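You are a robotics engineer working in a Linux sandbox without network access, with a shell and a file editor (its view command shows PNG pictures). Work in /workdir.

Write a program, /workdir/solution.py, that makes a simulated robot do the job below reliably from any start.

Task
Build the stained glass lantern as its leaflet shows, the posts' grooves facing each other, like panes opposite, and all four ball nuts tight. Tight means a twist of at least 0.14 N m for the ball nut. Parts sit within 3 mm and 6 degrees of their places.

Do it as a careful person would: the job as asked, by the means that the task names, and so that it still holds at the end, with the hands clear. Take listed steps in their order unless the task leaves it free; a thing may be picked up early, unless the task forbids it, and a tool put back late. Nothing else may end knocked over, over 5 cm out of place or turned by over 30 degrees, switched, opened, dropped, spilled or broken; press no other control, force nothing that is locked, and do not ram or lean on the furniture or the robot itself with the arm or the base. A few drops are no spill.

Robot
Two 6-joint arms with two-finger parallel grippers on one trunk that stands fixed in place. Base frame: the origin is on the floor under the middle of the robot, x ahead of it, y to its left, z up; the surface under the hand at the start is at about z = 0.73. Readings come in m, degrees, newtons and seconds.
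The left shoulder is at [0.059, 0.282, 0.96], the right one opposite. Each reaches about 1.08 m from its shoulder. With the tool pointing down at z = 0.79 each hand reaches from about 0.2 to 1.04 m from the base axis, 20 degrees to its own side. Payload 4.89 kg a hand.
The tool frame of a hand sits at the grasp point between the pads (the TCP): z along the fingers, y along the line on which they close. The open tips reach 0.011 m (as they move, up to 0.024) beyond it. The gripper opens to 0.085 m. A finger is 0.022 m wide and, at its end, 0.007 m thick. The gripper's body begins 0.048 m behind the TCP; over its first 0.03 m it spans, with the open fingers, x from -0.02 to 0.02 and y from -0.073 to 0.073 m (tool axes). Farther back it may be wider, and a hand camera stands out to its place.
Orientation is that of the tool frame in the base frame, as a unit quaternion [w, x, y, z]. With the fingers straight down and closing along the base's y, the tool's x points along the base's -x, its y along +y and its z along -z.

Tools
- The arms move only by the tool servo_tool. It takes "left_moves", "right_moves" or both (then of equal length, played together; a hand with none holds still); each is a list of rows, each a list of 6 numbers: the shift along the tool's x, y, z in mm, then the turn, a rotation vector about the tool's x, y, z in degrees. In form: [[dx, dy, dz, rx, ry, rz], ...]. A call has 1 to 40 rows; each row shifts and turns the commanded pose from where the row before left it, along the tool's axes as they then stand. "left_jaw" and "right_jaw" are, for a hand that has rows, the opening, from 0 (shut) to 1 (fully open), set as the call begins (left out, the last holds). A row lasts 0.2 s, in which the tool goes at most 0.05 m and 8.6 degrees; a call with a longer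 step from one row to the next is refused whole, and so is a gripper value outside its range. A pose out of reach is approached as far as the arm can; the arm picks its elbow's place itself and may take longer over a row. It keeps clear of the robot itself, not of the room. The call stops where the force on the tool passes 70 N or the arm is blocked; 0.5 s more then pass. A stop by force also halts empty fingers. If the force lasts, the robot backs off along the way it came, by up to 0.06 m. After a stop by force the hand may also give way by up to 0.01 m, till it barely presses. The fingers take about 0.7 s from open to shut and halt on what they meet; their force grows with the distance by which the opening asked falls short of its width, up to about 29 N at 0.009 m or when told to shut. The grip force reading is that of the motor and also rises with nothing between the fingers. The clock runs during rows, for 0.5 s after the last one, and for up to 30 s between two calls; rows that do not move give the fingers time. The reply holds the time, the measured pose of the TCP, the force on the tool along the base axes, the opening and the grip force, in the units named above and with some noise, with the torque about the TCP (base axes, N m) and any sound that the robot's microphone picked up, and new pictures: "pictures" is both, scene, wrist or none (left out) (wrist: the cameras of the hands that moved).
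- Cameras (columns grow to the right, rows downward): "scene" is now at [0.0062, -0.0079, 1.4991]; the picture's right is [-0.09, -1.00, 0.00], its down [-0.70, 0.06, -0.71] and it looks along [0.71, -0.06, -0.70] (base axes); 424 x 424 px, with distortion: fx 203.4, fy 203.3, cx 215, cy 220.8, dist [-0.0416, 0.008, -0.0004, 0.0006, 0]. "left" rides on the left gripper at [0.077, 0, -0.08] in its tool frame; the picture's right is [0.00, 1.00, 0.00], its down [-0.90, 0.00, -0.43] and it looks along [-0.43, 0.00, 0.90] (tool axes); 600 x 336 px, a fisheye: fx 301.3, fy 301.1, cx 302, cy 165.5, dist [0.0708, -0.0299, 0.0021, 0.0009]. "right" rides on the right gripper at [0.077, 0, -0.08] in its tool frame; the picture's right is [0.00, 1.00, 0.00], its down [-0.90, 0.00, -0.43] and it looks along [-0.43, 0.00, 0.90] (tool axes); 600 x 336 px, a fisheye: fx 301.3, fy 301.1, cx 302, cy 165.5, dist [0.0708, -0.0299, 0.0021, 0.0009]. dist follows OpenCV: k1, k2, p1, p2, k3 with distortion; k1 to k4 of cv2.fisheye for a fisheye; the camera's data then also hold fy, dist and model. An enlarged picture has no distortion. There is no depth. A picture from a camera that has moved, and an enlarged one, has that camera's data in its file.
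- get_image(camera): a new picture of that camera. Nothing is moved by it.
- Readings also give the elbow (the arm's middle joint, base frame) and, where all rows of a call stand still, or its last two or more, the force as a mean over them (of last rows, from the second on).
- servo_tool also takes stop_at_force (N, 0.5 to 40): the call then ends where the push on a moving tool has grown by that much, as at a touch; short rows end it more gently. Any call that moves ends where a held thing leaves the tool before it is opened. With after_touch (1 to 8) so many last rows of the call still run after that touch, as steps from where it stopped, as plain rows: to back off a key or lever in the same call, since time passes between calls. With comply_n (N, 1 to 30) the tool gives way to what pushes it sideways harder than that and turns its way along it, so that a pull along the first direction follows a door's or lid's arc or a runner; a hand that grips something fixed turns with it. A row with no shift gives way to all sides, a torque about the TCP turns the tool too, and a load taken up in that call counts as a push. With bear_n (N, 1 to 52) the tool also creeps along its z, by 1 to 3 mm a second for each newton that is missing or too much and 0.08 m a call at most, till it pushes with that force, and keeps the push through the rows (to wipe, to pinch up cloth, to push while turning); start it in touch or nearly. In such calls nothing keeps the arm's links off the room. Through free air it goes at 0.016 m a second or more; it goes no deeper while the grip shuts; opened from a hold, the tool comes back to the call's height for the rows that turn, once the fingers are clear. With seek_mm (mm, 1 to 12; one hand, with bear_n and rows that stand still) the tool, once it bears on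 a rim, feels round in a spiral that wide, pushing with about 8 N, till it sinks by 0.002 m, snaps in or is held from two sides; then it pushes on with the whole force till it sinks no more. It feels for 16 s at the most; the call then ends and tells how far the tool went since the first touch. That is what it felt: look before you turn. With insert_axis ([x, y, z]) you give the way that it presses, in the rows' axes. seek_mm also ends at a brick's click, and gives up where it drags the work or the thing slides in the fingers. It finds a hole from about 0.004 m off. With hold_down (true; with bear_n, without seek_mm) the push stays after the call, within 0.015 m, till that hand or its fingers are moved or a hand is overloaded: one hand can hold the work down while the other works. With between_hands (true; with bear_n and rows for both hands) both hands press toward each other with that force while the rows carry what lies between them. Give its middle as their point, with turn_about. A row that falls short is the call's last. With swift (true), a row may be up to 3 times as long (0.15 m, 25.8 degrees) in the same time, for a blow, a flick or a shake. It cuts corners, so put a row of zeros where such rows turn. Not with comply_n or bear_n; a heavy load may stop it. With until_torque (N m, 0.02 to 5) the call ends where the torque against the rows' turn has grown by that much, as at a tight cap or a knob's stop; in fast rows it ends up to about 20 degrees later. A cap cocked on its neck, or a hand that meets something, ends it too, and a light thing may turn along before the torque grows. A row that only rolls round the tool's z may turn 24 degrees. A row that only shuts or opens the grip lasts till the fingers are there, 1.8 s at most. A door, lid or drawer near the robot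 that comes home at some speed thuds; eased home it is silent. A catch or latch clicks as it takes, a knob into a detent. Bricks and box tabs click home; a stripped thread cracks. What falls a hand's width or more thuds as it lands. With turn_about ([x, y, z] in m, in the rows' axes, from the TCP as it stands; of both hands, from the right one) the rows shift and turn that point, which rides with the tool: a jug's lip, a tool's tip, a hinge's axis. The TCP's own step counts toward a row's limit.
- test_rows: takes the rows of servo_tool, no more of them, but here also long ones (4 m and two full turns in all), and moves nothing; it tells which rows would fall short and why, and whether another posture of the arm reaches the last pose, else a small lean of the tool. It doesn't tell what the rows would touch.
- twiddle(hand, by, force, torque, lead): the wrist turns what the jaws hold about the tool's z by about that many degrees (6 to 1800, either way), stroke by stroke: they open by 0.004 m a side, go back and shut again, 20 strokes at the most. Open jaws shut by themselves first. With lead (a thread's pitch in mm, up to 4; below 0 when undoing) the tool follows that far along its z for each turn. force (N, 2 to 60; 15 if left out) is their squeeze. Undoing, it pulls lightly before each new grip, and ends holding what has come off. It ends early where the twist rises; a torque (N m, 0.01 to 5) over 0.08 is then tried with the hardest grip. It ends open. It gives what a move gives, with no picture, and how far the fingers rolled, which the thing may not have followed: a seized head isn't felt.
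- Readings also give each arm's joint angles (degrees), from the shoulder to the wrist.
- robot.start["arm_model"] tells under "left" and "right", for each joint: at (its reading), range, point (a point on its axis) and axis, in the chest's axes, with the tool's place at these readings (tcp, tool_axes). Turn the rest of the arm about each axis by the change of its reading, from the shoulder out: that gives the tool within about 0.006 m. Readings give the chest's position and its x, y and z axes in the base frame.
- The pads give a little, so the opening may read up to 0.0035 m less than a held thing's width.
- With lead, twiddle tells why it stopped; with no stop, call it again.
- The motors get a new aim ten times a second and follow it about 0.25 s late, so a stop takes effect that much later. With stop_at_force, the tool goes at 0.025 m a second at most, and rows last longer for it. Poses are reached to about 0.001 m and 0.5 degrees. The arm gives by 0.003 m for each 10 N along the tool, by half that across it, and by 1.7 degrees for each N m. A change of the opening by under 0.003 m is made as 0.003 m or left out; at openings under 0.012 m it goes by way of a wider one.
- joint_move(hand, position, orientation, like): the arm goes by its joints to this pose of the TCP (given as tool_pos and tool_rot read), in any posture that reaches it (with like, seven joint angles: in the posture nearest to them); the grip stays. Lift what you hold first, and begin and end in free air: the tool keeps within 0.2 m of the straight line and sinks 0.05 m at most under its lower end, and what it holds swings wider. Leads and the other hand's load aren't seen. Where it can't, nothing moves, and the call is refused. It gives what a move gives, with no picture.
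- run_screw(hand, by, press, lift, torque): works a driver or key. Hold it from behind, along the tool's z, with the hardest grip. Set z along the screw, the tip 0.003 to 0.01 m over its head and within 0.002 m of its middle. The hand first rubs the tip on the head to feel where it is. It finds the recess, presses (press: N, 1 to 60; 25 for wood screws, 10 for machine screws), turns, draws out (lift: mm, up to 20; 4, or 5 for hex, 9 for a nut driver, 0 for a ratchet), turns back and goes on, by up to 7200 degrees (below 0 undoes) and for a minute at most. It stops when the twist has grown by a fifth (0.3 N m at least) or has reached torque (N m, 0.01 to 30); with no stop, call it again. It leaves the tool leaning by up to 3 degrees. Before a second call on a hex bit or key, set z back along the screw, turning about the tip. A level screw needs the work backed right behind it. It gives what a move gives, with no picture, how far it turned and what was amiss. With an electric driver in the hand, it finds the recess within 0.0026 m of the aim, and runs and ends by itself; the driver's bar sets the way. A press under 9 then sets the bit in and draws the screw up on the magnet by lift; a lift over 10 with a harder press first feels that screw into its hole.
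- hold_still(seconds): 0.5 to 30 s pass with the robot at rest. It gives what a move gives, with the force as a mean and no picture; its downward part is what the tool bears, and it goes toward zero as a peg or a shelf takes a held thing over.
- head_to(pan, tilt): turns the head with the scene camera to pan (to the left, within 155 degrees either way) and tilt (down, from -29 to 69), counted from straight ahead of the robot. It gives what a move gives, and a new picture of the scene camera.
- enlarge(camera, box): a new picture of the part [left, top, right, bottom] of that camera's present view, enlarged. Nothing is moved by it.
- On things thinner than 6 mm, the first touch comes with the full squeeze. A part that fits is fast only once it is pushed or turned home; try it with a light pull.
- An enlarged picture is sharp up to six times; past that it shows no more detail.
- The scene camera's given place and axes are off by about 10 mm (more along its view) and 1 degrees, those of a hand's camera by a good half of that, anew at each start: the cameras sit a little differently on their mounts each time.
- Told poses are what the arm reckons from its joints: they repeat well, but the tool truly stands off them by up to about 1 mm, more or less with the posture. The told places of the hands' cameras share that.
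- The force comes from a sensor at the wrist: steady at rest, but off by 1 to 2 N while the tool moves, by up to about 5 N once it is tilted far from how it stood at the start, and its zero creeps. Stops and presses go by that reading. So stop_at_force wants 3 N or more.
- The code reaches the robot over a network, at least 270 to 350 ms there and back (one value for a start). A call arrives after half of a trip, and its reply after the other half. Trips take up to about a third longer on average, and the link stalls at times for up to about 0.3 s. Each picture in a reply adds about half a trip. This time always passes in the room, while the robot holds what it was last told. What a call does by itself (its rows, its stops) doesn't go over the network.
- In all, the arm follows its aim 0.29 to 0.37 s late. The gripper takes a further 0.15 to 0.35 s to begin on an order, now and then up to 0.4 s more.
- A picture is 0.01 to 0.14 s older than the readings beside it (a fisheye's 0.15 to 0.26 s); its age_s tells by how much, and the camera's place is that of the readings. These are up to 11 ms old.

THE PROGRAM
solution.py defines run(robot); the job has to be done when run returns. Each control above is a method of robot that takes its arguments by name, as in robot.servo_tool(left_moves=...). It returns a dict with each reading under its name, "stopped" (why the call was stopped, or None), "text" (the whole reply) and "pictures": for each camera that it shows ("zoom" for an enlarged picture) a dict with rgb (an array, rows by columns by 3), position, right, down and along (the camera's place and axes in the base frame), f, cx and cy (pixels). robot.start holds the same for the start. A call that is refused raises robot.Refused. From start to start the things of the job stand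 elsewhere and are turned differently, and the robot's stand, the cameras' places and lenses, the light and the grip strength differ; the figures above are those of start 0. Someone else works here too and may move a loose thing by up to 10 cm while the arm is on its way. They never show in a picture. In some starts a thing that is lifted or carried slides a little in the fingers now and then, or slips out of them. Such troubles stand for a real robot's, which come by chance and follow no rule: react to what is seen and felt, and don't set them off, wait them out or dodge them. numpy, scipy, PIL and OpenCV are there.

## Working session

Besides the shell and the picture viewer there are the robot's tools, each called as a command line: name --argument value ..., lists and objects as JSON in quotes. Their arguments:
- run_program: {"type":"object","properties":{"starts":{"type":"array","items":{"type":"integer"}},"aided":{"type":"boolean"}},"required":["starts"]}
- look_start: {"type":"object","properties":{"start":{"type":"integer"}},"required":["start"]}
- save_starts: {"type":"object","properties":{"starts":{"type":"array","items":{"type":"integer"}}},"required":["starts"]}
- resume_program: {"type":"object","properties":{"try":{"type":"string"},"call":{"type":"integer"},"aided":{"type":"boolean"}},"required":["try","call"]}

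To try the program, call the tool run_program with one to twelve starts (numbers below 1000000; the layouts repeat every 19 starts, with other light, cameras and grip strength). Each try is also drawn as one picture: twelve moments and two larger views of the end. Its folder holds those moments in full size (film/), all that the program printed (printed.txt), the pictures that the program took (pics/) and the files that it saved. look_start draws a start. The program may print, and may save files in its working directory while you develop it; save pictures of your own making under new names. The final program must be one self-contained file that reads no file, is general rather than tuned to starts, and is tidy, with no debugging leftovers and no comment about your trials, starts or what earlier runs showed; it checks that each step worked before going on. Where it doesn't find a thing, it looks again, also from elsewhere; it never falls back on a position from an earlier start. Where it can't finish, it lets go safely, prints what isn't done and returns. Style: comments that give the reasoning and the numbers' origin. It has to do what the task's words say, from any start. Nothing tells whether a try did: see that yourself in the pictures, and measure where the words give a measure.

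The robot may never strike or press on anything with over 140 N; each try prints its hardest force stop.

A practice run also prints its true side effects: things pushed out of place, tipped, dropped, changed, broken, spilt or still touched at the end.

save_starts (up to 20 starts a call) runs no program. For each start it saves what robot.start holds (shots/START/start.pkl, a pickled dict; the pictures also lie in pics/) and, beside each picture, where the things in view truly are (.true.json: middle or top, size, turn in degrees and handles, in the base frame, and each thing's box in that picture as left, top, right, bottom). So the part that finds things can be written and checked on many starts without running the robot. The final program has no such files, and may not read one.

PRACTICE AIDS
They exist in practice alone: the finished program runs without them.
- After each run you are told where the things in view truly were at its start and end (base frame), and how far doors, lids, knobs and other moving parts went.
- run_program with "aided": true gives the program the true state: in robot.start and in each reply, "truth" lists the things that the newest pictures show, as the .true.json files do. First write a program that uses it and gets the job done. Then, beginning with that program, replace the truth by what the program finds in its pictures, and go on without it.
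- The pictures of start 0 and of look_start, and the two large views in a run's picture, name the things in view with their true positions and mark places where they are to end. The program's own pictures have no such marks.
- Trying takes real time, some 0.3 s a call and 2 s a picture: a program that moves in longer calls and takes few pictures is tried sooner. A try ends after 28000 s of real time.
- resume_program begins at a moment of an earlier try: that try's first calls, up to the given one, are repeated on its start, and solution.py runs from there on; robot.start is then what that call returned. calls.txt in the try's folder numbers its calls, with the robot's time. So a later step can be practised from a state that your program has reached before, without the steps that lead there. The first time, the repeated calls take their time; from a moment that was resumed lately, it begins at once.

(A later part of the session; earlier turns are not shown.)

```bash
cd /workdir; cat src/g_kinds.py src/h_scene.py
```

```text
# ---------------------------------------------------------------- the parts, and how to hold them

Grasp = namedtuple('Grasp', 'pose width cost')      # the pose is the tool's, in the part's frame


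def round_boxes(radius, height):
    """Three boxes that together hold a cylinder closely."""
    return [(-a * radius, a * radius, -b * radius, b * radius, 0, height) for a, b in ((1, 0.45), (0.8, 0.8), (0.45, 1))]


def diameters(height, width, depth, step=15):
    return [(Z * height, rot(Z * yaw) @ Y, width, depth) for yaw in range(0, 180, step)]


class Kind:
    """What is known of one kind of part.

    boxes: its bulk. skin: the part of its surface that shows the colour by which it is found.
    pinches: (middle, axis, width, depth): where the fingers can shut on it, and how far past that middle
    their tips may go. Those at the first one's height serve to build it in, with the tips at the height tips.
    rocks: from this tilt it falls back upright; that is well short of where its weight stands over its edge.
    """

    def __init__(self, shape, boxes, pinches, tips, rocks=0, skin=None, gap=14.0, middle=None):
        self.shape, self.boxes, self.pinches, self.rocks, self.skin, self.gap = shape, boxes, pinches, rocks, skin or shape, gap
        self.middle = Z * (middle or (self.skin.vertices[:, 2].max() + self.skin.vertices[:, 2].min()) / 2)
        self.grasps = [Grasp(hand_pose((*place[:2], tips + tip_z(width)), heading(axis) + turn), width, 0)
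                       for place, axis, width, _ in pinches if place[2] == pinches[0][0][2] for turn in (-90, 90)]
        self.balls = np.vstack([self.fill(np.reshape(b, (3, 2))) for b in boxes])
        self.bulk = join(box(*b).blind() for b in boxes)

    @staticmethod
    def fill(bounds):
        radius = min(np.ptp(bounds, axis=1).min() / 2, 10)
        lines = [np.linspace(a + radius, b - radius, int((b - a - 2 * radius) / 16 + 1.99)) for a, b in bounds]
        return np.array([(x, y, z, radius) for x in lines[0] for y in lines[1] for z in lines[2]])

    def wide(self, width):
        return min(width + self.gap, 85)


KINDS = {
    # The base is only slid, by its ring.
    'base': Kind(BASE, [(-66, 66, -66, 66, 0, PLATE)]
                 + [(x * ROD_AT - 3.5, x * ROD_AT + 3.5, y * ROD_AT - 3.5, y * ROD_AT + 3.5, 0, ROD_TOP) for x, y in CORNERS],
                 diameters(PLATE, 55, 0), PLATE + 0.3),
    # The tips have to end above the ring that takes the dish, and above the dish that takes the light.
    'dish': Kind(DISH, round_boxes(23, 11.3), diameters(5.6, 46.2, 12), 4.5, 72),
    'light': Kind(LIGHT, round_boxes(19, 16), diameters(7.2, 38.2, 12), 7.5, 64, lathe([(19.1, 14.5), (0, 14.5)])),
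    'post': Kind(POST, [(-10, 10, -10, 10, 0, POST_H)], diameters(POST_H - 16, 20, 9, 90), POST_H - 27, gap=10),
    # A pane that lies flat can only be taken by its edges.
    'pane': Kind(PANE, [(-PANE_W / 2, PANE_W / 2, -2, 2, 0, PANE_H)],
                 [(Z * (PANE_H - 16), Y, PANE_T, 12), (Z * (PANE_H - 13), X, PANE_W, 4), (Z * PANE_H / 2, X, PANE_W, 4)],
                 PANE_H - 28),
    'frame': Kind(FRAME, [(-59, 59, -59, -31, 0, FRAME_H), (-59, 59, 31, 59, 0, FRAME_H), (-59, -31, -31, 31, 0, FRAME_H),
                          (31, 59, -31, 31, 0, FRAME_H)],
                  [(45 * s * axis + 4 * Z, axis, 28, 4) for axis in (X, Y) for s in (-1, 1)], 0.8, 48),
    'nut': Kind(NUT, round_boxes(10, 12) + [(-6, 6, -6, 6, 12, 25)], diameters(7, 20, 9, 10), 2.0, 32, middle=8),
    'roof': Kind(ROOF, [(-35, 35, -35, 35, 0, 12), (-22, 22, -22, 22, 12, 24), (-10, 10, -10, 10, 24, 52)],
                 diameters(46, 17.9, 9) + diameters(7.3, 70.1, 7, 90), 37, 48, lathe([(31, 8.7), (8, 32)], 4)),
}


class Part:
    def __init__(self, kind, name):
        self.type, self.kind, self.name = kind, KINDS[kind], name
        self.pose = None        # where it is, or was last seen
        self.astray = False     # it has fallen or was moved, so it may lie in any way
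        self.held = None        # its pose in the tool frame, while it is in a hand
        self.taken = None       # the same, as it was when the fingers shut or when it last slid
        self.width = None       # of the pinch in which it is held
        self.seat = None        # its pose in the frame of the base, once it is built in
        self.yellow = None      # of a pane

    def outline(self, T=None, margin=0.0):
        """Corners of its boxes in the base frame."""
        corners = [(x, y, z) for b in np.array(self.kind.boxes) + margin * np.array([-1, 1] * 3)
                   for x in b[:2] for y in b[2:4] for z in b[4:]]
        return apply(self.pose if T is None else T, corners)


def lowest(T, balls):
    return (apply(T, balls[:, :3])[:, 2] - balls[:, 3]).min()


def landings(kind, grasp):
    """(tilt, pose over a table at z = 0) in which a part that is held like this can be set down, the best first.
    Those past kind.rocks leave it lying."""
    balls = moved_balls(grasp.pose, hand_balls(round(grasp.width)))
    fingers = balls[:, 3] < 4
    body = np.vstack([np.c_[kind.shape.vertices, np.zeros(len(kind.shape.vertices))], balls[fingers]])
    rest = np.vstack([balls[~fingers], moved_balls(grasp.pose, np.array([(0, 0, -Arm.HAND, 76)]))])
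    for tilt in [*range(0, kind.rocks + 1, 8), 90, 180]:
        for sign in (1, -1)[:1 + (0 < tilt < 180)]:
            T = spin(grasp.pose[:3, 1], sign * tilt)
            T = shift(z=0.7 - lowest(T, body)) @ T
            if lowest(T, rest) > 3 and (T @ grasp.pose)[2, 2] < -0.05:
                yield tilt, T


def leaning_grasps(part):
    """Grasps of a part however it lies, with the hand at any lean and the finger tips as low as the ground lets them."""
    ground = apply(part.pose, part.kind.shape.vertices)[:, 2].min() + 0.7
    for place, axis, width, depth in part.kind.pinches:
        middle, axis = apply(part.pose, place), part.pose[:3, :3] @ axis
        for y in (axis, -axis) if abs(axis[2]) < 0.5 else ():
            x = unit(np.cross(Z, y))
            for lean in (-33, -22, -11, 0, 11, 22, 33, 45):
                # The more the hand leans, the nearer the lower corner of its pads comes to the middle.
                side = np.sign(lean) * PAD
                T = (pose(middle, np.c_[x, y, np.cross(x, y)]) @ shift(-side * (1 - abs(lean) / 45), 0, depth)
                     @ spin(Y, lean) @ shift(side, 0, -tip_z(width)))
                rise = max(ground - min(lowest(T, hand_balls(round(w))) for w in (width, part.kind.wide(width))), 0)
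                if rise < depth - 0.5:
                    yield Grasp(inv(part.pose) @ shift(z=rise) @ T, width, abs(lean) / 12 + 8 * abs(y[2]))


# ---------------------------------------------------------------- measuring a part in close pictures

def in_colour(picture, material):
    """The picture with nothing in it but how much each pixel looks like the material."""
    out = copy(picture)
    out.plain = True
    out.logs = np.dstack([cv2.GaussianBlur(MATERIALS[material](*cv2.split(against_table(picture))), (0, 0), 2)] * 3)
    return out


def agreement(picture, shape):
    """For a picture from in_colour: its share inside the shape's outline less that in a band round it."""
    mask = silhouette(picture, apply(inv(picture.camera), shape.vertices), shape.faces)
    side = int(np.sqrt(mask.sum()) / 6) * 2 + 1
    free = silhouette(picture, apply(inv(picture.hand.mount), picture.own.vertices), picture.own.faces) == 0
    inside, band = free & (mask > 0), free & (cv2.dilate(mask, np.ones((side, side), np.uint8)) > mask)
    share = picture.logs[::2, ::2, 0]
    return float(share[inside].mean() - share[band].mean()) if inside.any() and band.any() else 0.0


def crossing(pictures, points):
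    """The point nearest to the rays from each camera through its point."""
    across = [np.eye(3) - np.outer(*[unit(point - at(p.camera))] * 2) for p, point in zip(pictures, points)]
    return np.linalg.lstsq(sum(across), sum(A @ point for A, point in zip(across, points)), rcond=None)[0]


def attitudes(part, yaw):
    """The ways in which a small part may lie: flat, or tilted on a board's edge; a nut mostly on its side."""
    tilts = {'nut': [(90, 20), (68, 30), (112, 30), (20, 60)], 'frame': [(10, 90)]}.get(part.type, [(18, 45)])
    if part.astray and part.type != 'nut':
        tilts += [(8, 90), (35, 30), (55, 30)] + [(tilt, 20) for tilt in (90, 115, 140) if part.type in ('dish', 'light', 'roof')]
    level = rot(Z * yaw) @ rot({'post': Y * 90, 'pane': X * 90}.get(part.type, Z * 0))
    return [level] + [rot(rot(Z * (yaw + way)) @ Y * tilt) @ level for tilt, step in tilts for way in range(0, 360, step)]


def measure_small(part, pictures, others):
    """Pose of a low part from pictures that show it near where it is expected, and how sure that is."""
    material, heights, pattern, size, yaws = LOOKS[part.type]
    near, kind, points, reach = apply(part.pose, part.kind.middle), part.kind, [], 40 if part.astray else 22
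    for picture in pictures:
        view = Overview([picture], near, size + reach, 1.0)
        found = [s for s in view.spots(material, [near[2] - TABLE], pattern, size, yaws, 0.3) if norm(s[1:3] - near[:2]) < reach]
        if not found:
            return part.pose, 0.0
        points.append(np.r_[found[0][1:3], near[2]])
    middle = crossing(pictures, points)
    middle[2] = np.clip(middle[2], TABLE, near[2] + 2 * reach - 32)
    plain = [in_colour(p, material) for p in pictures]

    def score(T):
        return min(agreement(p, kind.skin.placed(T)) for p in plain)
    guesses = sorted((pose(middle - R @ kind.middle, R) for R in attitudes(part, found[0][3])), key=score, reverse=True)
    fits = [fit_pose(plain, kind.skin, T, (3, 3, 4, 10, 10, 10), (24, 12, 6), shift(*middle), others, 8)[0]
            for T in guesses[:6]]
    if part.type == 'nut':          # polished brass has too many edges of its own
        best = max(fits, key=score)
        return best, score(best)
    level = attitudes(part, found[0][3])[0]
    level = pose(middle - level @ kind.middle, level)
    return max((fit_pose(pictures, kind.shape, T, (2, 2, 3, 6, 6, 4), (16, 8, 4, 3), shift(*middle), others)
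                for T in sorted(fits, key=score)[-3:] + [level]), key=lambda r: r[1])


def measure_post(part, pictures, others):
    """A standing post: its four turns differ by the notches in its top."""
    top = Shape(POST.vertices, POST.faces, POST.edges[(POST.vertices[POST.edges[:, :2], 2] > 1).all(1)])
    bar = lathe([(10, 0), (10, POST_H), (0, POST_H)], 4) + lathe([(3.85, POST_H - 0.1), (3.85, POST_H)], 4)
    T = max((fit_pose(pictures, bar, shift(x, y) @ part.pose, (3, 3, 1, 0.3, 0.3, 4), (24, 12, 6), others=others, spacing=8)
             for x, y in [(0, 0), (3, 0), (-3, 0), (0, 3), (0, -3)]), key=lambda r: r[1])[0]
    T = max((fit_pose(pictures, top, T @ spin(Z, k), (0.3, 0.3, 0.5, 0.01, 0.01, 1), (4, 3), spacing=3)
             for k in range(0, 360, 90)), key=lambda r: r[1])[0]
    return fit_pose(pictures, POST, T, (0.5, 0.5, 1, 0.3, 0.3, 1), (6, 4, 3), others=others)


def measure_pane(part, pictures, others):
    """A pane in its slot, where it leans to one side or the other."""
    return max((fit_pose(pictures, PANE, part.pose @ shift(x, y) @ spin(X, lean), (3, 3, 1, 2, 0.3, 2), (20, 10, 5, 3),
                         part.pose, others) for lean in (-2, 2) for x in (-3, 3) for y in (-5, 0, 5)), key=lambda r: r[1])


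def yellowness(part, pictures, others):
    """Tells the panes apart: tulip panes are mostly yellow and red, diamond panes white and blue."""
    face = apply(part.pose, [(x, 0, z) for x in range(-30, 31, 5) for z in range(25, 101, 5)])
    yellow = []
    for picture in pictures:
        if abs(unit(at(picture.camera) - face.mean(0)) @ part.pose[:3, 1]) > 0.12:
            view = inv(picture.camera)
            uv = picture.project(face)
            uv = uv[picture.holds(uv) & ~hidden(apply(view, face), (picture.cover() + others).placed(view))].astype(int)
            yellow += list(against_table(picture)[uv[:, 1], uv[:, 0], 1])
    return float(np.mean(yellow)) if len(yellow) >= 30 else None


def follow(part, picture, guess, spread, axes=None, others=None):
    """Pose of a part near a guess from one picture, and how sure that is."""
    if part.type != 'nut':
        return fit_pose([picture], part.kind.shape, guess, spread, (20, 10, 5, 3), axes, others)
    plain = in_colour(picture, 'brass')
    T = fit_pose([plain], NUT, guess, spread, (30, 16, 8, 6), axes, others, 8)[0]
    return T, agreement(plain, NUT.placed(T))


def measure_held(part, picture):
    """Pose of a part in the tool frame. Between the flat pads it can only slide along x and z and turn about y."""
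    def attempt(x, z, turn, spread):
        return follow(part, picture, pads @ shift(x, 0, z) @ spin(Y, turn) @ inv(pads) @ picture.tool @ part.taken, spread, pads)
    pads = picture.tool @ shift(z=tip_z(part.width) - 6)
    T, quality = attempt(0, 0, 0, (1, 0.7, 0.7, 0.3, 1, 0.4))
    if quality < 0.75:
        slid = max((attempt(x, z, turn, (3, 0.7, 3, 0.5, 5, 0.7)) for x in (-4, 0, 4) for z in (0, 5) for turn in (-8, 0, 8)),
                   key=lambda r: r[1])
        if slid[1] > quality + 0.08:
            T, quality = slid
            part.taken = inv(picture.tool) @ T
    return inv(picture.tool) @ T, quality


# ---------------------------------------------------------------- knowing the table

class Bench:
    """The two hands, the parts, and where everything is."""

    def __init__(self, robot):
        self.robot, self.room = robot, Room()
        self.left, self.right = Hand(robot, 'left', self.room), Hand(robot, 'right', self.room)
        self.left.other, self.right.other = self.right, self.left
        self.active = self.left
        self.base, self.dish, self.light, self.frame, self.roof = (
            Part(kind, kind) for kind in ('base', 'dish', 'light', 'frame', 'roof'))
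        self.posts, self.panes, self.nuts = ([Part(kind, f'{kind} {n}') for n in (1, 2, 3, 4)] for kind in ('post', 'pane', 'nut'))
        self.parts = [self.base, self.dish, self.light, *self.posts, *self.panes, self.frame, *self.nuts, self.roof]
        self.overview = None

    def use(self, hand):
        """Only one arm is over the table at a time."""
        if self.active is not hand:
            self.active.park()
            self.active = hand
        return hand

    def lay(self, part, T):
        """Notes where a part is. What is built in goes along with the base."""
        part.pose = T
        self.room.put(part.name, T, part.kind.boxes)
        for other in self.parts if part is self.base else ():
            if other.seat is not None:
                self.lay(other, T @ other.seat)

    def around(self, part, reach=170):
        """The bulk of the other parts near this one, which may hide some of it."""
        return join([NOTHING] + [p.kind.bulk.placed(p.pose) for p in self.parts
                                 if p is not part and p.pose is not None and p.held is None and p.seat is None
                                 and norm(at(p.pose) - at(part.pose)) < reach])

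    def lantern(self):
        """The base and what is built in, in the base's frame. Glass and polished brass only hide things."""
        shapes = [BASE]
        for part in self.parts:
            if part.seat is not None:
                shapes.append((part.kind.shape if part.type in ('dish', 'post', 'frame') else part.kind.bulk).placed(part.seat))
        return join(shapes)

    # ---- the first look

    def scan(self, hand, y, rows=((930, 25), (650, 10), (370, 0))):
        """Pictures of a strip of the table, 750 mm wide, from a height that clears all but the walls."""
        pictures = []
        for x, slant in rows:
            self.use(hand).travel(hand.viewpoint(np.array([x, y, TABLE]), 430 / np.cos(np.radians(slant)), 0, slant), 85)
            pictures += [hand.picture([left, 0, left + 220, 220]) for left in (85, 295)]
        hand.wood = table_tint(pictures) if hand.wood is None else hand.wood
        return pictures

    def survey(self):
        self.left.park()
        self.active = self.right
        pictures = self.scan(self.right, -290)
        pictures += self.scan(self.left, 140)
        self.note_room(Overview(pictures), 15)
        if not self.spot(self.base, self.tidy(Overview(pictures))):
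            self.search(self.left, self.base)
        # Nothing else is known yet, so the hands keep above the height of the tallest part.
        self.room.put('unknown', shift(z=TABLE), [(200, 1200, -800, 800, 0, 165)])
        for hand in (self.left, self.right):
            self.calibrate(self.use(hand))
        self.room.remove('unknown')
        self.overview = Overview(pictures)
        self.note_room(self.overview, 3)
        view = self.tidy(Overview(pictures))
        self.note_rack(view)
        for part in (self.frame, self.roof, self.dish, self.light, *self.nuts):
            self.spot(part, self.tidy(view))
        self.note_tray()

    def note_room(self, view, margin):
        back, right, sheets = room_limits(view)
        self.room.put('walls', np.eye(4), [(back - margin, 2000, -1500, 1500, 0, 2000), (-500, 2000, -1500, right + margin, 0, 2000)])
        for n in range(3):
            self.room.remove(f'leaflet {n}')
        for n, (T, half) in enumerate(sheets[:3]):
            # A leaflet leans back from its foot, on a stand.
            self.room.put(f'leaflet {n}', T, [(LEAFLET_LEAN * z - margin, 250, -half - margin, half + margin, z, z + 80)
                                              for z in (0, 80, 160, 240)])

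    def note_rack(self, view):
        for attempt in range(3):
            found = view.spots(*LOOKS['rack'], least=0.35)
            if found:
                break
            view = self.tidy(Overview(self.scan(self.left, (220, 60)[attempt % 2], ((800, 10), (600, 0), (420, 0)))))
        else:
            raise Trouble('the posts were not found')
        _, x, y, yaw = found[0]
        rack = flat((x, y, TABLE + BOARD), yaw)
        # The panes stand on that side of the posts on which their board goes on.
        board = view.layer('board', BOARD)[0]
        rack = max((rack, rack @ spin(Z, 180)), key=lambda T: board[np.linalg.norm(view.grid - apply(T, (60, 0, 0))[:2], axis=2) < 22].mean())
        self.room.put('rack', rack, [(-33, 215, -97, 97, -BOARD, 0)])
        for k, (post, pane) in enumerate(zip(self.posts, self.panes)):
            self.lay(post, rack @ shift(0, (k - 1.5) * PITCH))
            self.lay(pane, rack @ shift(ROWS, (k - 1.5) * PITCH))
        # All that stands beyond the rack belongs to someone else.
        edge = apply(rack, [(x, y, 0) for x in (-33, 215) for y in (-97, 97)])[:, 1].max()
        self.room.put('other kit', shift(z=TABLE), [(200, 1200, edge + 35, 900, 0, 160)])

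    def note_tray(self):
        if self.frame.pose is not None:
            view = Overview(self.overview.pictures, at(self.frame.pose), 300, 2.0)
            for _, x, y, yaw in view.spots(*LOOKS['tray'], least=0.3)[:1]:
                seen = [p for p in view.pictures if p.hand is self.right]
                tray = fit_pose(seen, TRAY, flat((x, y, self.right.table), yaw), (8, 8, 0.5, 0.1, 0.1, 3), (24, 12, 6, 4))[0]
                self.room.put('tray', tray, [(-135, 135, -104.5, 104.5, 0, BOARD)])

    def calibrate(self, hand):
        """Finds how the camera sits on its hand: only the true mount makes all views of the base agree."""
        pictures = []
        for yaw, slant in ((0, 25), (60, 0), (130, 25), (0, -5), (-70, 25), (-140, 5)):
            hand.look(apply(self.base.pose, (0, 0, 50)), 290, yaw, slant, 30)
            pictures.append(hand.picture_of(self.base.outline(), 1.3))
        covers = [p.cover() for p in pictures]

        def scene(x):
            base = BASE.placed(self.base.pose @ nudge(x[6:]))
            return [(base + cover).placed(inv(p.tool @ MOUNT @ nudge(x[:6]))) for p, cover in zip(pictures, covers)]
        spread = (10, 10, 12, 0.6, 0.6, 0.6, 12, 12, 2, 0.2, 0.2, 4)
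        x, quality = fit(pictures, scene, spread, (60, 40, 24, 12, 6, 3, 3), spacing=7)
        if np.median(quality) < 0.6:
            raise Trouble(f'the {hand.side} camera could not be calibrated')
        hand.mount = MOUNT @ nudge(x[:6])
        self.lay(self.base, self.base.pose @ nudge(x[6:]))
        hand.table = self.base.pose[2, 3]

    # ---- finding one part

    def tidy(self, view, but=None):
        """Hides all in an overview that is known, except the boards and one part."""
        for name, boxes in self.room.things.items():
            if name not in ('table', 'trunk', 'walls', 'tray', 'rack', 'unknown', but and but.name):
                view.hide(boxes)
        return view

    def spot(self, part, view):
        """Looks for a part in an overview; of several like it, takes the one nearest to where it was."""
        found = [(*s, look) for look in LOOKS if look.endswith(part.type) for s in view.spots(*LOOKS[look])]
        found = [s for s in found if s[0] > 0.8 * max(found)[0]]
        if found:
            _, x, y, yaw, look = max(found) if part.pose is None else min(found, key=lambda s: norm(s[1:3] - at(part.pose)[:2]))
            if look in ('base', 'standing post'):
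                self.lay(part, flat((x, y, TABLE), yaw if part.pose is None else yaw_of(part.pose) + wrap(yaw - yaw_of(part.pose), 90)))
            else:
                R = attitudes(part, yaw)[0]
                self.lay(part, pose((x, y, TABLE + LOOKS[look][1][0]) - R @ part.kind.middle, R))
        return bool(found)

    def search(self, hand, part, attempt=0):
        """Looks for a part round where it was last seen, then over the whole table from other places."""
        part.astray = True
        if part.pose is not None:
            near = apply(part.pose, part.kind.middle) * [1, 1, 0] + Z * TABLE
            for yaw in (0, 100):
                hand.look(near, 400, yaw - 70 * attempt, 12, 85)
                pictures = [hand.picture([left, 0, left + 300, 300]) for left in (60, 240)]
                if self.spot(part, self.tidy(Overview(pictures, near, 260), part)):
                    return
        for y in (-280, -60, 160):
            if self.spot(part, self.tidy(Overview(self.scan(hand, y, ((900, 20), (700, 0), (520, 0), (340, 0)))), part)):
                return
        raise Trouble(f'the {part.name} was not found')

    def locate(self, hand, part):
        """Measures a loose part in two close views, a quarter turn apart."""
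        for attempt in range(5):
            if part.pose is None or attempt > (part.type == 'pane'):
                self.search(hand, part, attempt // 2)
            tall = part.type in ('post', 'pane') and tilt_of(part.pose) < 10
            target = apply(part.pose, part.kind.middle + Z * 35 * tall)
            distance = {'base': 330, 'frame': 240, 'post': 240, 'pane': 240}.get(part.type, 200) + 40 * part.astray
            yaw = (yaw_of(part.pose) if part.type == 'pane' else hand.yaw()) + 40 * attempt
            pictures = []
            for yaws in ((yaw, yaw + 180), (yaw - 90, yaw + 90)):
                hand.look(target, distance, min(yaws, key=lambda a: abs(wrap(a - hand.yaw() / 2))), 20, 85,
                          (part.name,), [p.camera for p in pictures])
                pictures.append(hand.picture_of(part.outline(margin=22 if part.astray else 10)))
            others = self.around(part)
            if part is self.base:
                T, quality = fit_pose(pictures, self.lantern(), part.pose, (10, 10, 1, 0.2, 0.2, 4), (60, 40, 24, 12, 6, 3),
                                      others=others, spacing=7)
            else:
                T, quality = (measure_small if not tall else measure_post if part.type == 'post' else measure_pane)(part, pictures, others)
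            if quality > 0.5:
                self.lay(part, T)
                if part.type == 'pane' and part.yellow is None:
                    part.yellow = yellowness(part, pictures, others)
                return
        raise Trouble(f'the {part.name} was not recognised')
```

```bash
cd /workdir; cat src/i_handling.py src/j_job.py
```

```text
# ---------------------------------------------------------------- taking parts and setting them down

TOUCH = 4.0             # N: a push that the wrist sensor tells from its own 1 to 2 N of error
EMPTY = np.zeros((0, 4))


class Handler(Bench):

    def fingers_room(self, hand, part, T, width, back=(4, 20, 45)):
        """The gap round a hand that shuts on a part at the tool pose T, or opens and leaves it.
        It is taken 4 mm back, as the finger tips are meant to come close to what lies under them."""
        gaps = [hand.clearance(T @ shift(z=-back[0]), width, (part.name,), EMPTY)]
        for d in back:
            if gaps[-1] > 0:
                gaps.append(hand.clearance(T @ shift(z=-d), part.kind.wide(width), (part.name,), EMPTY))
        return min(gaps)

    def choose_grasp(self, hand, part, grasps):
        """The best of these grasps, or None. Room of up to 4 mm counts most, then a short way."""
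        scored = []
        for grasp in grasps:
            T, wide = part.pose @ grasp.pose, part.kind.wide(grasp.width)
            gap = self.fingers_room(hand, part, T, grasp.width)
            if gap > 1.5 and hand.clearance(shift(z=40) @ T, grasp.width, (part.name,)) > 1.5:
                beside = hand.clearance(T, wide, (part.name, 'table', 'tray', 'rack'))
                scored.append((grasp.cost - 2 * min(gap, 4) - 0.3 * min(beside, 12) + hand.effort(T) / 25, len(scored), grasp))
        for _, _, grasp in sorted(scored)[:8]:
            if hand.route(part.pose @ grasp.pose @ shift(z=-45), part.kind.wide(grasp.width)):
                return grasp
        return None

    def close_on(self, hand, part, grasp):
        """Goes to a part, sees that it is still there, and shuts the fingers on it."""
        wide = part.kind.wide(grasp.width)
        hand.travel(part.pose @ grasp.pose @ shift(z=-45), wide, 3)
        picture = hand.picture_of(part.outline(margin=6))
        T, quality = follow(part, picture, part.pose, (1, 1, 0.3, 0.3, 0.3, 0.7), others=self.around(part))
        if quality < 0.4:
            raise Trouble(f'the {part.name} is no longer where it was')
        goal = T @ grasp.pose
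        hand.line(goal @ shift(z=-24), 10, rest=2, stop_at_force=8)
        if not hand.stopped:
            hand.settle(goal @ shift(z=-24), (0, 0, 20), 0.4, 5)
            hand.line(hand.pose @ shift(z=(inv(hand.pose) @ goal)[2, 3]), 1.5, rest=2, stop_at_force=TOUCH)
        short = (inv(hand.pose) @ goal)[2, 3]
        if hand.stopped and short > 2:
            hand.line(hand.pose @ shift(z=short - 45), 10)
            raise Trouble(f'the fingers met something at the {part.name}')
        if hand.stopped or short > 0.8:
            hand.line(hand.pose @ shift(z=-0.7 if hand.stopped else short - 0.3), rest=1)
        hand.rest(opening=0)
        # The pads give, so the opening reads up to 3.5 mm short.
        if not -4.5 < hand.opening - grasp.width < 2.5:
            hand.rest(opening=wide)
            hand.line(hand.pose @ shift(z=-45), 15)
            raise Trouble(f'the fingers missed the {part.name}')
        miss = at(inv(hand.pose) @ goal)
        part.held = part.taken = shift(miss[0], 0, miss[2]) @ inv(grasp.pose)
        part.width = grasp.width

    def take(self, hand, part, grasp):
        self.close_on(hand, part, grasp)
        self.room.remove(part.name)
        hand.carry(part)
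        hand.move((0, 0, 40), 5, rest=2)
        self.check_held(hand, part)

    def check_held(self, hand, part):
        """Measures how the part sits in the fingers now."""
        if hand.opening < part.width - 5.5:
            raise Lost('the fingers are empty')
        hand.carry()
        held, quality = measure_held(part, hand.picture_of(part.outline(hand.pose @ part.held, 6)))
        # Fingers that stand this far apart do hold something, even if the picture is poor.
        if quality < 0.35 and hand.opening < 2:
            raise Lost('it is not to be seen between the fingers')
        part.held = held if quality > 0.35 else part.held
        hand.carry(part)

    def let_go(self, hand, part):
        part.pose, part.held = hand.pose @ part.held, None
        hand.carry()
        hand.rest(opening=part.kind.wide(part.width))

    def free_spots(self, hand, radius):
        """Places on the bare table that both hands reach with ease; roomy ones near this hand first."""
        view = self.overview
        bare = cv2.medianBlur((view.layer('bare', 0)[0] > 0.5).astype(np.uint8), 7)
        room = cv2.distanceTransform(bare, cv2.DIST_L2, 5)[::12, ::12].ravel() * view.step
        spots = np.c_[view.grid[::12, ::12].reshape(-1, 2), np.full(len(room), hand.table)]
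        room = np.minimum(room + 15, self.room.gaps(np.c_[spots + 8 * Z, np.zeros(len(room))], ('table',))) - radius
        open_air = self.room.gaps(np.c_[spots + 200 * Z, np.zeros(len(room))], ('table',))
        reach = np.array([np.linalg.norm((spots - h.arm.foot)[:, :2], axis=1) for h in (hand, hand.other)])
        cost = (np.linalg.norm(spots - at(hand.pose), axis=1) / 10 - np.minimum(room, 60) - np.minimum(open_air, 250) / 2
                + np.maximum(reach[1] - 740, 0) / 4)
        return [spots[k] for k in np.argsort(cost) if room[k] > 25 and 340 < reach[0, k] < 740]

    def set_down(self, hand, part):
        """Sets the held part on a free place of the table, upright if the grasp lets it."""
        grasp = Grasp(inv(part.held), part.width, 0)
        for tilt, landing in landings(part.kind, grasp):
            if part.type == 'pane' and tilt != 90:
                continue
            landing = shift(*-apply(landing, part.kind.middle) * [1, 1, 0]) @ landing
            for spot in self.free_spots(hand, np.linalg.norm(part.outline(landing)[:, :2], axis=1).max())[:60:3]:
                poses = [flat(spot, yaw) @ landing @ grasp.pose for yaw in range(0, 360, 20)]
                poses = [T for T in poses if self.fingers_room(hand, part, T, part.width) > 3
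                         and hand.clearance(shift(z=25) @ T) > 15 and hand.arm.allowed(hand.arm.joints(T), 8)]
                for T in sorted(poses, key=hand.effort)[:3]:
                    if hand.route(shift(z=25) @ T):
                        return self.lower_onto_table(hand, part, T, tilt)
        raise Trouble(f'there is no place to set the {part.name} down')

    def lower_onto_table(self, hand, part, T, tilt):
        hand.travel(shift(z=25) @ T)
        self.check_held(hand, part)
        if not hand.move((0, 0, T[2, 3] + 5 - hand.pose[2, 3]), 3, stop_at_force=TOUCH):
            hand.move((0, 0, -8), 0.5, stop_at_force=3)
        self.let_go(hand, part)
        hand.line(hand.pose @ shift(z=-45), 10)
        if tilt <= part.kind.rocks:
            upright = rot(unit(np.cross(part.pose[:3, 2], Z)) * tilt_of(part.pose)) @ part.pose[:3, :3]
            part.pose = pose((*apply(part.pose, part.kind.middle)[:2], hand.table), upright)
        self.lay(part, part.pose)

    def bring_out(self, hand, part):
        """Takes a part in any way that it can be taken and sets it down in the open; says whether it could."""
        for _ in range(1 + (part.type == 'post' and tilt_of(part.pose) > 45)):
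            grasps = []
            for grasp in leaning_grasps(part):
                tilt, T = next(landings(part.kind, grasp), (None, None))
                if tilt is not None and (part.type != 'pane' or grasp.width > PANE_T):
                    cost = tilt / 7 + 15 * (tilt > part.kind.rocks) + max(135 - tilt_of(T @ grasp.pose), 0) / 10
                    grasps.append(grasp._replace(cost=grasp.cost + cost))
            grasp = self.choose_grasp(hand, part, grasps)
            if grasp:
                self.take(hand, part, grasp)
                self.set_down(hand, part)
                return True
            if part.type == 'post':         # its two ends are alike
                part.pose = part.pose @ shift(z=POST_H) @ spin(unit((1, 1, 0)), 180)
        return False

# ---------------------------------------------------------------- building the lantern

def turns(seat, step):
    return [seat @ spin(Z, yaw) for yaw in range(0, 360, step)]


def corner(k, z):
    """The k-th rod, turned so that +x and +y point to its two neighbours."""
    return spin(Z, 90 * k) @ shift(-ROD_AT, -ROD_AT, z)


# For each kind: its seats in the frame of the base; how far over its seat it meets what guides it; and the
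# step by which to feel for the mouth of those guides, which is about the play that it has in them.
Fitting = namedtuple('Fitting', 'seats entry feel')
FITTINGS = {
    'dish': Fitting(turns(shift(z=PLATE), 15), RING, 0.6),
    'light': Fitting(turns(shift(z=PLATE + 2.2), 15), 9.1, 1.0),
    'post': Fitting([corner(k, PLATE) for k in range(4)], ROD_TOP - PLATE, 1.5),
    'pane': Fitting([T for k in range(4) for T in turns(spin(Z, 90 * k) @ shift(0, -ROD_AT, PLATE), 180)], POST_H, 0.9),
    'frame': Fitting(turns(shift(z=FRAME_Z), 90), ROD_TOP - FRAME_Z, 1.0),
    'nut': Fitting([T for k in range(4) for T in turns(corner(k, NUT_Z), 20)], ROD_TOP - NUT_Z, 0.9),
    'roof': Fitting(turns(shift(z=NUT_Z - ROOF_PLUG), 90), ROOF_PLUG, 1.0),
}


def release_height(part, width):
    """How far over its seat a part is let go, where the fingers cannot follow it all the way down."""
    return 2.5 if part.type == 'light' else 28 if part.type == 'pane' and width > PANE_T else 0


def hover(part, seat):
    """The height over its seat at which a part is clear of the rods and nuts."""
    return (NUT_Z + 25 if part.type == 'roof' else ROD_TOP) - seat[2, 3] + 14


class Builder(Handler):

    def seats(self, part):
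        """The seats that are still free for a part. A pane goes opposite its like, and beside the others."""
        built = [p for p in self.parts if p.type == part.type and p.seat is not None]
        seats = [T for T in FITTINGS[part.type].seats if all(norm(at(T) - at(p.seat)) > 20 for p in built)]
        if part.type == 'pane' and built:
            middle = np.median([p.yellow for p in self.panes])
            like = (part.yellow > middle) == (built[0].yellow > middle)
            seats = [T for T in seats if (abs(T[:3, 0] @ built[0].seat[:3, 0]) > 0.5) == like]
        return seats

    def seat_room(self, hand, part, seat, grasp):
        """The gap round the hand on the way from over the rods down to a seat."""
        T = self.base.pose @ seat @ grasp.pose
        gap = hand.clearance(shift(z=hover(part, seat)) @ T, grasp.width, (part.name,), EMPTY)
        return gap if gap < 0 else min(gap, self.fingers_room(hand, part, shift(z=release_height(part, grasp.width)) @ T,
                                                              grasp.width, (4, 25)))

    def fits(self, hand, part, grasp):
        return any(self.seat_room(hand, part, seat, grasp) > 1.5 for seat in self.seats(part))

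    def choose_seat(self, hand, part):
        grasp = Grasp(inv(part.held), part.width, 0)
        scored = []
        for seat in self.seats(part):
            gap, T = self.seat_room(hand, part, seat, grasp), self.base.pose @ seat @ grasp.pose
            if gap > 0.5:
                beside = hand.clearance(shift(z=15) @ T, part.kind.wide(part.width), (), EMPTY)
                scored.append((hand.effort(T) / 25 - min(gap, 4) - 0.3 * min(beside, 14), len(scored), seat))
        if not scored:
            raise Trouble(f'the {part.name} cannot be brought to its place as it is held')
        return min(scored)[2]

    def fetch(self, hand, part):
        """Gets a part into the hand in a way that lets it be built in; from an awkward place by way of a free one."""
        for _ in range(5):
            self.locate(self.use(hand), part)
            grasps = part.kind.grasps if tilt_of(part.pose) < 45 else []
            if part.type == 'pane' and tilt_of(part.pose) > 5:
                # With the camera on the side of the pane's top, both its foot and the lantern stay in view.
                grasps = [g for g in leaning_grasps(part) if g.pose[2, 3] > PANE_H - 25 and g.pose[2, 0] > -0.2]
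            grasp = self.choose_grasp(hand, part, [g for g in grasps if self.fits(hand, part, g)])
            if grasp:
                return self.take(hand, part, grasp)
            if not self.bring_out(hand, part):
                self.locate(self.use(hand.other), part)
                if not self.bring_out(hand.other, part):
                    raise Trouble(f'neither hand can get at the {part.name}')
        raise Trouble(f'the {part.name} does not come to lie well')

    def see_lantern(self, hand):
        """Measures the lantern from where the hand is; says whether it is about where it was."""
        picture = hand.picture_of(self.base.outline(), 1.15)
        T, quality = fit_pose([picture], self.lantern(), self.base.pose, (2, 2, 1, 0.15, 0.15, 1), (24, 12, 6, 3),
                              others=self.around(self.base))
        if quality > 0.5:
            self.lay(self.base, T)
        return quality > 0.5

    def over(self, part, seat, height):
        """The tool pose that puts the held part at a height over its seat."""
        return self.base.pose @ shift(z=height) @ seat @ inv(part.held)

    def height(self, hand, part, seat):
        return (inv(self.base.pose @ seat) @ hand.pose @ part.held)[2, 3]

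    def line_up(self, hand, part):
        """Brings the held part to just over the mouth of its guides. Part and lantern are measured
        from the same pose of the hand, so what the arm and the camera's mount are off by cancels out."""
        for _ in range(3):
            seat = self.choose_seat(hand, part)
            hand.travel(self.over(part, seat, hover(part, seat)), rest=3)
            self.check_held(hand, part)
            if self.see_lantern(hand):
                break
            self.locate(hand, self.base)
        else:
            raise Trouble('the lantern is not where it was seen')
        if self.seat_room(hand, part, seat, Grasp(inv(part.held), part.width, 0)) < 0:
            raise Trouble(f'the {part.name} has slid too far in the fingers')
        poses = between(hand.pose, self.over(part, seat, hover(part, seat)), 10, 4)
        if hand.play(poses + between(poses[-1], self.over(part, seat, FITTINGS[part.type].entry + 7), 8, 4)):
            raise Trouble(f'the {part.name} met something over the lantern')
        hand.rest()
        self.check_held(hand, part)
        self.see_lantern(hand)
        return seat

    def sink(self, hand, part, seat, height, step, force=TOUCH):
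        """Lowers the part to a height over its seat; says whether it got there without a push.
        Rows follow the commanded tool axes, up to half a degree off, so the way is set right every 20 mm.
        The line yields to a push from the side by what the arm gives, 0.15 mm a newton."""
        up, line, calm = self.base.pose[:3, 2], at(hand.pose), hand.force
        for _ in range(10):
            way = self.height(hand, part, seat) - height
            if way < 0.7:
                break
            push = (hand.force - calm) * [1, 1, 0]
            line = line + 0.15 * push * (norm(push) > 1.2)
            aside = np.cross(up, np.cross(line + 0.15 * push - at(hand.pose), up))
            if hand.move(0.7 * aside - min(way, 20) * up, step, rest=1, stop_at_force=force):
                return False
        return True

    def enter(self, hand, part, seat):
        """Feels for the mouth of the guides, on widening rings round the place that the pictures gave.
        The arm stops a third of a second late, so it is slow wherever the part may meet an edge."""
        _, entry, feel = FITTINGS[part.type]
        end, rim = release_height(part, part.width), entry - 1
        for n in range(19):
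            aside = shift(*rot(Z * 137.5 * n) @ X * feel * ((n > 0) + (n > 6)))
            hand.settle(aside @ self.over(part, seat, max(rim, entry) + 2.5), at(part.held), 0.25)
            if self.sink(hand, part, seat, max(entry - 6, end or -3), 0.5):
                return
            height = self.height(hand, part, seat)
            if height < rim - np.clip(entry / 3 - 0.2, 0.7, 3) - (n > 0):
                return
            rim = max(rim, height)
            hand.move((0, 0, 2), 2)
            self.check_held(hand, part)
        raise Trouble(f'the {part.name} does not go in')

    def push_home(self, hand, part, seat):
        end = release_height(part, part.width)
        for force in (6, 9, 12):
            if self.sink(hand, part, seat, end + 5, 2.5, force):
                self.sink(hand, part, seat, end or -4, 0.5)
            if self.height(hand, part, seat) < end + 3:
                return
        raise Trouble(f'the {part.name} sticks on its way down')

    def screw_down(self, hand, part, seat):
        for k in range(4):
            hand.read(self.robot.twiddle(hand=hand.side, by=1080, force=15, torque=0.2, lead=1.0))
            log(hand.text.split('\n')[0][:700], self.height(hand, part, seat), F(hand))
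            show('tw', [hand.picture_of(part.outline(hand.pose @ part.held), 1.5)], NUT.placed(hand.pose @ part.held))

    def build_in(self, part):
        hands = (self.left, self.right) if part.type in ('post', 'pane') else (self.right, self.left)
        for attempt in range(8):
            hand = next((h for h in hands if any(self.fits(h, part, g) for g in part.kind.grasps)), None)
            if hand is None:
                raise Trouble(f'neither hand reaches the place of the {part.name}')
            try:
                if part.held is None:
                    self.fetch(hand, part)
                seat = self.line_up(hand, part)
                self.enter(hand, part, seat)
                if part.type == 'nut':
                    self.screw_down(hand, part, seat)
                elif FITTINGS[part.type].entry > 10:
                    self.push_home(hand, part, seat)
                self.let_go(hand, part)
                hand.move((0, 0, 45), 8, rest=2)
                part.seat = seat
                return self.lay(part, self.base.pose @ seat)
            except Lost as trouble:
                print(f'{part.name}: {trouble}')
                log('LOST', part.name, trouble, pp(self.active.pose))
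                self.let_go(self.active, part)
                self.active.move((0, 0, 45))
                self.search(self.active, part)
            except Trouble as trouble:
                print(f'{part.name}: {trouble}')
                log('TROUBLE', part.name, trouble)
                if part.held is not None:
                    raise
        raise Trouble(f'the {part.name} could not be built in')
```

```bash
cd /workdir; cat dev/hook.py dev/t5.py dev/lg.sh dev/st.py dev/load.py dev/mont.py; ls runs | tail
```

```text
# ================================================================ development only
import pickle, os, time as _time, sys
np.set_printoptions(precision=2, suppress=True, linewidth=170)
_N = [0]; _LOG = []
def log(*a):
    with open('log.txt', 'a') as f: print(*a, file=f)
def overlay(pic, shape):
    im = (255 * (pic.rgb[..., ::-1] / 255.) ** 0.75).astype(np.uint8).copy()
    uv = edge_points(pic, (shape + pic.cover()).placed(inv(pic.camera)), 5)[3]
    for u, v in uv: cv2.circle(im, (int(round(u * 8)), int(round(v * 8))), 6, (255, 0, 255), -1, cv2.LINE_AA, 3)
    return im
def show(tag, pictures, shape):
    os.makedirs('ov', exist_ok=True)
    for p in pictures:
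        cv2.imwrite('ov/%03d_%s.jpg' % (_N[0], tag.replace(' ', '')), overlay(p, shape), [cv2.IMWRITE_JPEG_QUALITY, 88]); _N[0] += 1
def pp(T): return '%s yaw %.2f tilt %.2f' % (at(T), yaw_of(T), tilt_of(T))
class HandStub:
    def __init__(s, h): s.mount, s.wood, s.side, s.table = h.mount, h.wood, h.side, h.table
def _getstate(p):
    d = dict(p.__dict__); d.pop('logs'); d['rgb'] = cv2.imencode('.jpg', p.rgb, [cv2.IMWRITE_JPEG_QUALITY, 98, cv2.IMWRITE_JPEG_SAMPLING_FACTOR, cv2.IMWRITE_JPEG_SAMPLING_FACTOR_444])[1]; d['hand'] = HandStub(p.hand); return d
def _setstate(p, d):
    p.plain = False; p.__dict__.update(d); p.rgb = cv2.imdecode(p.rgb, 1); p.logs = np.log(cv2.GaussianBlur(p.rgb.astype(np.float32), (0, 0), 0.8) + 25)
def freeze(o):
    """plain data, so that it can be loaded outside of this module"""
    if isinstance(o, Picture): d = _getstate(o); d['hand'] = d['hand'].__dict__; d['own'] = o.own.__dict__; return ('Picture', d)
    if isinstance(o, Shape): return ('Shape', o.__dict__)
    if isinstance(o, Part): return ('Part', {k: v for k, v in o.__dict__.items() if k != 'kind'})
    if isinstance(o, (list, tuple)): return ('list', [freeze(x) for x in o])
    return ('raw', o)
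def thaw(t):
    k, d = t
    if k == 'Picture':
        p = Picture.__new__(Picture); h = HandStub.__new__(HandStub); h.__dict__.update(d['hand']); _setstate(p, dict(d, hand=h, own=Shape(**d['own']) if 'own' in d else finger_cover(d['opening']))); return p
    if k == 'Shape': return Shape(**d)
    if k == 'Part': p = Part(d['type'], d['name']); p.__dict__.update(d); return p
    return [thaw(x) for x in d] if k == 'list' else d
def dump(tag, *things):
    os.makedirs('data', exist_ok=True); _LOG.append(tag)
    pickle.dump(freeze(things), open('data/%03d_%s.pkl' % (len(_LOG), tag.replace(' ', '')), 'wb'))
def _wrap_measure(name):
    f = globals()[name]
    def g(part, pictures, others):
        dump('m_' + part.name, part, pictures, others); t = _time.time()
        T, q = f(part, pictures, others)
        log('measure', part.name, pp(T), 'q %.2f' % q, 'moved', at(T) - at(part.pose), '%.1fs' % (_time.time() - t)); show(part.name, pictures, part.kind.shape.placed(T))
        return T, q
    globals()[name] = g
def install():
    for n in ('measure_small', 'measure_post', 'measure_pane'): _wrap_measure(n)
    f0 = fit
    def g(pictures, scene, spread, reaches, start=None, spacing=5):
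        x, q = f0(pictures, scene, spread, reaches, start, spacing)
        if len(spread) >= 12: log('calib', x, q); dump('calib', pictures, _B[0].base.pose)
        return x, q
    globals()['fit'] = g
    sp0 = Bench.spot
    def spot(self, part, view):
        r = sp0(self, part, view)
        if part.astray:
            log(' spot', part.name, r and pp(part.pose)); dump('spot_' + part.name, part, view.pictures, view.xs, view.ys, view.free)
            os.makedirs('ov', exist_ok=True)
            for p, fr in zip(view.pictures, view.free):
                im = overlay(p, part.kind.shape.placed(part.pose)) if r else p.rgb[..., ::-1].copy(); im[fr == 0] //= 2
                cv2.imwrite('ov/%03d_spot.jpg' % _N[0], im); _N[0] += 1
        return r
    Bench.spot = spot
    s0 = Bench.scan
    def scan(self, *a):
        P = s0(self, *a); dump('scan', P); return P
    Bench.scan = scan
    i0 = Bench.__init__
    def init(self, robot): i0(self, robot); _B.append(self)
    Bench.__init__ = init
_B = []
def F(h): return 'F %s T %s open %.1f %s' % (h.force, h.torque * 1000, h.opening, h.stopped or '')
def install2():
    f0 = follow
    def g(part, picture, guess, spread, axes=None, others=None):
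        T, q = f0(part, picture, guess, spread, axes, others)
        if axes is None:
            log(' follow', part.name, 'q %.2f' % q, at(T) - at(guess), rotvec(T @ inv(guess))); show('f_' + part.name, [picture], part.kind.shape.placed(T))
            dump('f_' + part.name, part, picture, guess, others)
        return T, q
    globals()['follow'] = g
    m0 = measure_held
    def mh(part, picture):
        dump('h_' + part.name, part, picture)
        H, q = m0(part, picture)
        log(' held', part.name, 'q %.2f' % q, at(H) - at(part.held), rotvec(H @ inv(part.held)), 'open %.1f' % picture.hand.opening); show('h_' + part.name, [picture], part.kind.shape.placed(picture.tool @ H))
        return H, q
    globals()['measure_held'] = mh
    p0 = fit_pose
    def fp(pictures, shape, guess, *a, **k):
        T, q = p0(pictures, shape, guess, *a, **k)
        if _B and guess is _B[0].base.pose:
            log(' lantern', 'q %.2f' % q, at(T) - at(guess), rotvec(T @ inv(guess))); show('lantern', pictures, shape.placed(T)); dump('lantern', pictures, shape, guess)
        return T, q
    globals()['fit_pose'] = fp
    def trace(cls, name, fmt):
        f = getattr(cls, name)
        def g(self, *a, **k):
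            try: r = f(self, *a, **k)
            except Trouble as t: log('!!', name, t); raise
            log(' ' + name, '#%d' % _C[0], fmt(self, r, *a)); return r
        setattr(cls, name, g)
    def off(b, h, p, s): D = inv(b.base.pose @ s) @ h.pose @ p.held; return '%s %s %s' % (at(D), rotvec(D), F(h))
    trace(Builder, 'sink', lambda b, r, h, p, s, z, *a: ('to %.1f ' % z + off(b, h, p, s)).split('stopped')[0] + ('' if r else 'STOP'))
    trace(Builder, 'line_up', lambda b, r, h, p: off(b, h, p, r))
    trace(Handler, 'close_on', lambda b, r, h, p, G: '%s tool %s held %s %s' % (p.name, pp(h.pose), at(p.held) - at(inv(G.pose)), F(h)))
    trace(Handler, 'lower_onto_table', lambda b, r, h, p, T, t: '%s tilt %d tool %s' % (pp(p.pose), t, pp(T)))
_C = [0]
class Counted:
    def __init__(s, r): s.r = r; s.start = r.start; s.Refused = r.Refused
    def __getattr__(s, n):
        f = getattr(s.r, n)
        def g(**k): _C[0] += 1; return f(**k)
        return g
def save_state(b, tag):
    os.makedirs('state', exist_ok=True)
    st = dict(calls=_C[0], things=b.room.things, active=b.active.side, parts=[freeze(p) for p in b.parts], pictures=freeze(b.overview.pictures),
              hands={h.side: {k: getattr(h, k) for k in ('mount', 'wood', 'table', 'slips', 'parked', 'lens')} for h in (b.left, b.right)})
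    pickle.dump(st, open('state/%s.pkl' % tag.replace(' ', ''), 'wb')); log('== state', tag, 'call', _C[0])
def load_state(cls, robot, path):
    st = pickle.load(open(path, 'rb')); s0 = pickle.load(open('/workdir/shots/%d/start.pkl' % (int(path.split('_start')[1].split('/')[0]) % 19), 'rb'))
    now = robot.start; robot.start = dict(s0, **{k: v for k, v in now.items() if k != 'pictures'}); b = cls(robot); _C[0] = st['calls']
    b.room.things, b.room.lists, b.active = st['things'], {}, getattr(b, st['active'])
    for p, f in zip(b.parts, st['parts']): p.__dict__.update(f[1])
    for h in (b.left, b.right): h.__dict__.update(st['hands'][h.side])
    P = thaw(st['pictures'])
    for p in P: p.hand = getattr(b, p.hand.side)
    b.overview = Overview(P)
    return b
def run(robot):
    install(); install2(); b=Builder(Counted(robot)); b.survey(); save_state(b,'survey')
    try:
        for p in b.parts[1:]:
            if p is b.panes[0]:
                for q in b.panes: b.locate(b.use(b.left),q); log('yellow',q.yellow)
            log('#####',p.name); b.build_in(p); save_state(b,p.name)
            if p is b.nuts[0]: break
    except Trouble as t: log('END',t); print(t)
#!/bin/bash
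# short view of the logs of the last run
n=$(ls /workdir/runs | tail -1 | cut -c1-3)
for d in /workdir/runs/${n}_*; do echo $d; grep -v -e '^ held' -e '^ lantern' -e '^ follow' -e '^==' -e '^measure' -e '^ line_up' -e '^ close_on' -e '^calib' $d/log.txt | cut -c1-${1:-130}; done
exec(open('/workdir/dev/load.py').read())
class Fake:
    Refused=Exception
    def __init__(s): s.start=pickle.load(open('/workdir/shots/0/start.pkl','rb'))
def state(path): return load_state(Builder,Fake(),path)
import glob,pickle,sys
for f in sorted(glob.glob('/workdir/src/[a-y]_*.py'))+['/workdir/dev/hook.py']: exec(compile(open(f).read(),f,'exec'))
sys.path.insert(0,'/workdir/dev')
from mont import mont
from truth import truth
def load(f): return thaw(pickle.load(open(f,'rb')))
def bright(im): return (255*(im[...,::-1]/255.)**0.75).astype(np.uint8).copy()
#!/usr/bin/env python3
# usage: mont.py out cols scale files...
import sys, cv2, numpy as np, os
def mont(ims,cols,labels=None):
    h=max(i.shape[0] for i in ims); w=max(i.shape[1] for i in ims)
    rows=(len(ims)+cols-1)//cols
    g=np.zeros((rows*h,cols*w,3),np.uint8)
    for k,i in enumerate(ims):
        y,x=k//cols*h,k%cols*w
        g[y:y+i.shape[0],x:x+i.shape[1]]=i
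        if labels: 
            cv2.putText(g,str(labels[k]),(x+3,y+14),0,0.45,(0,0,0),3)
            cv2.putText(g,str(labels[k]),(x+3,y+14),0,0.45,(0,255,255),1)
    return g
if __name__=='__main__':
    out,cols,sc=sys.argv[1],int(sys.argv[2]),float(sys.argv[3])
    ims=[cv2.resize(cv2.imread(f),None,fx=sc,fy=sc,interpolation=cv2.INTER_CUBIC if sc>1 else cv2.INTER_AREA) for f in sys.argv[4:]]
    cv2.imwrite(out,mont(ims,cols,[os.path.basename(f)[:-4] for f in sys.argv[4:]]))
009_start9
010_start9
011_start9
012_start0
013_start0
014_start1
014_start2
015_start0
015_start1
015_start2
```

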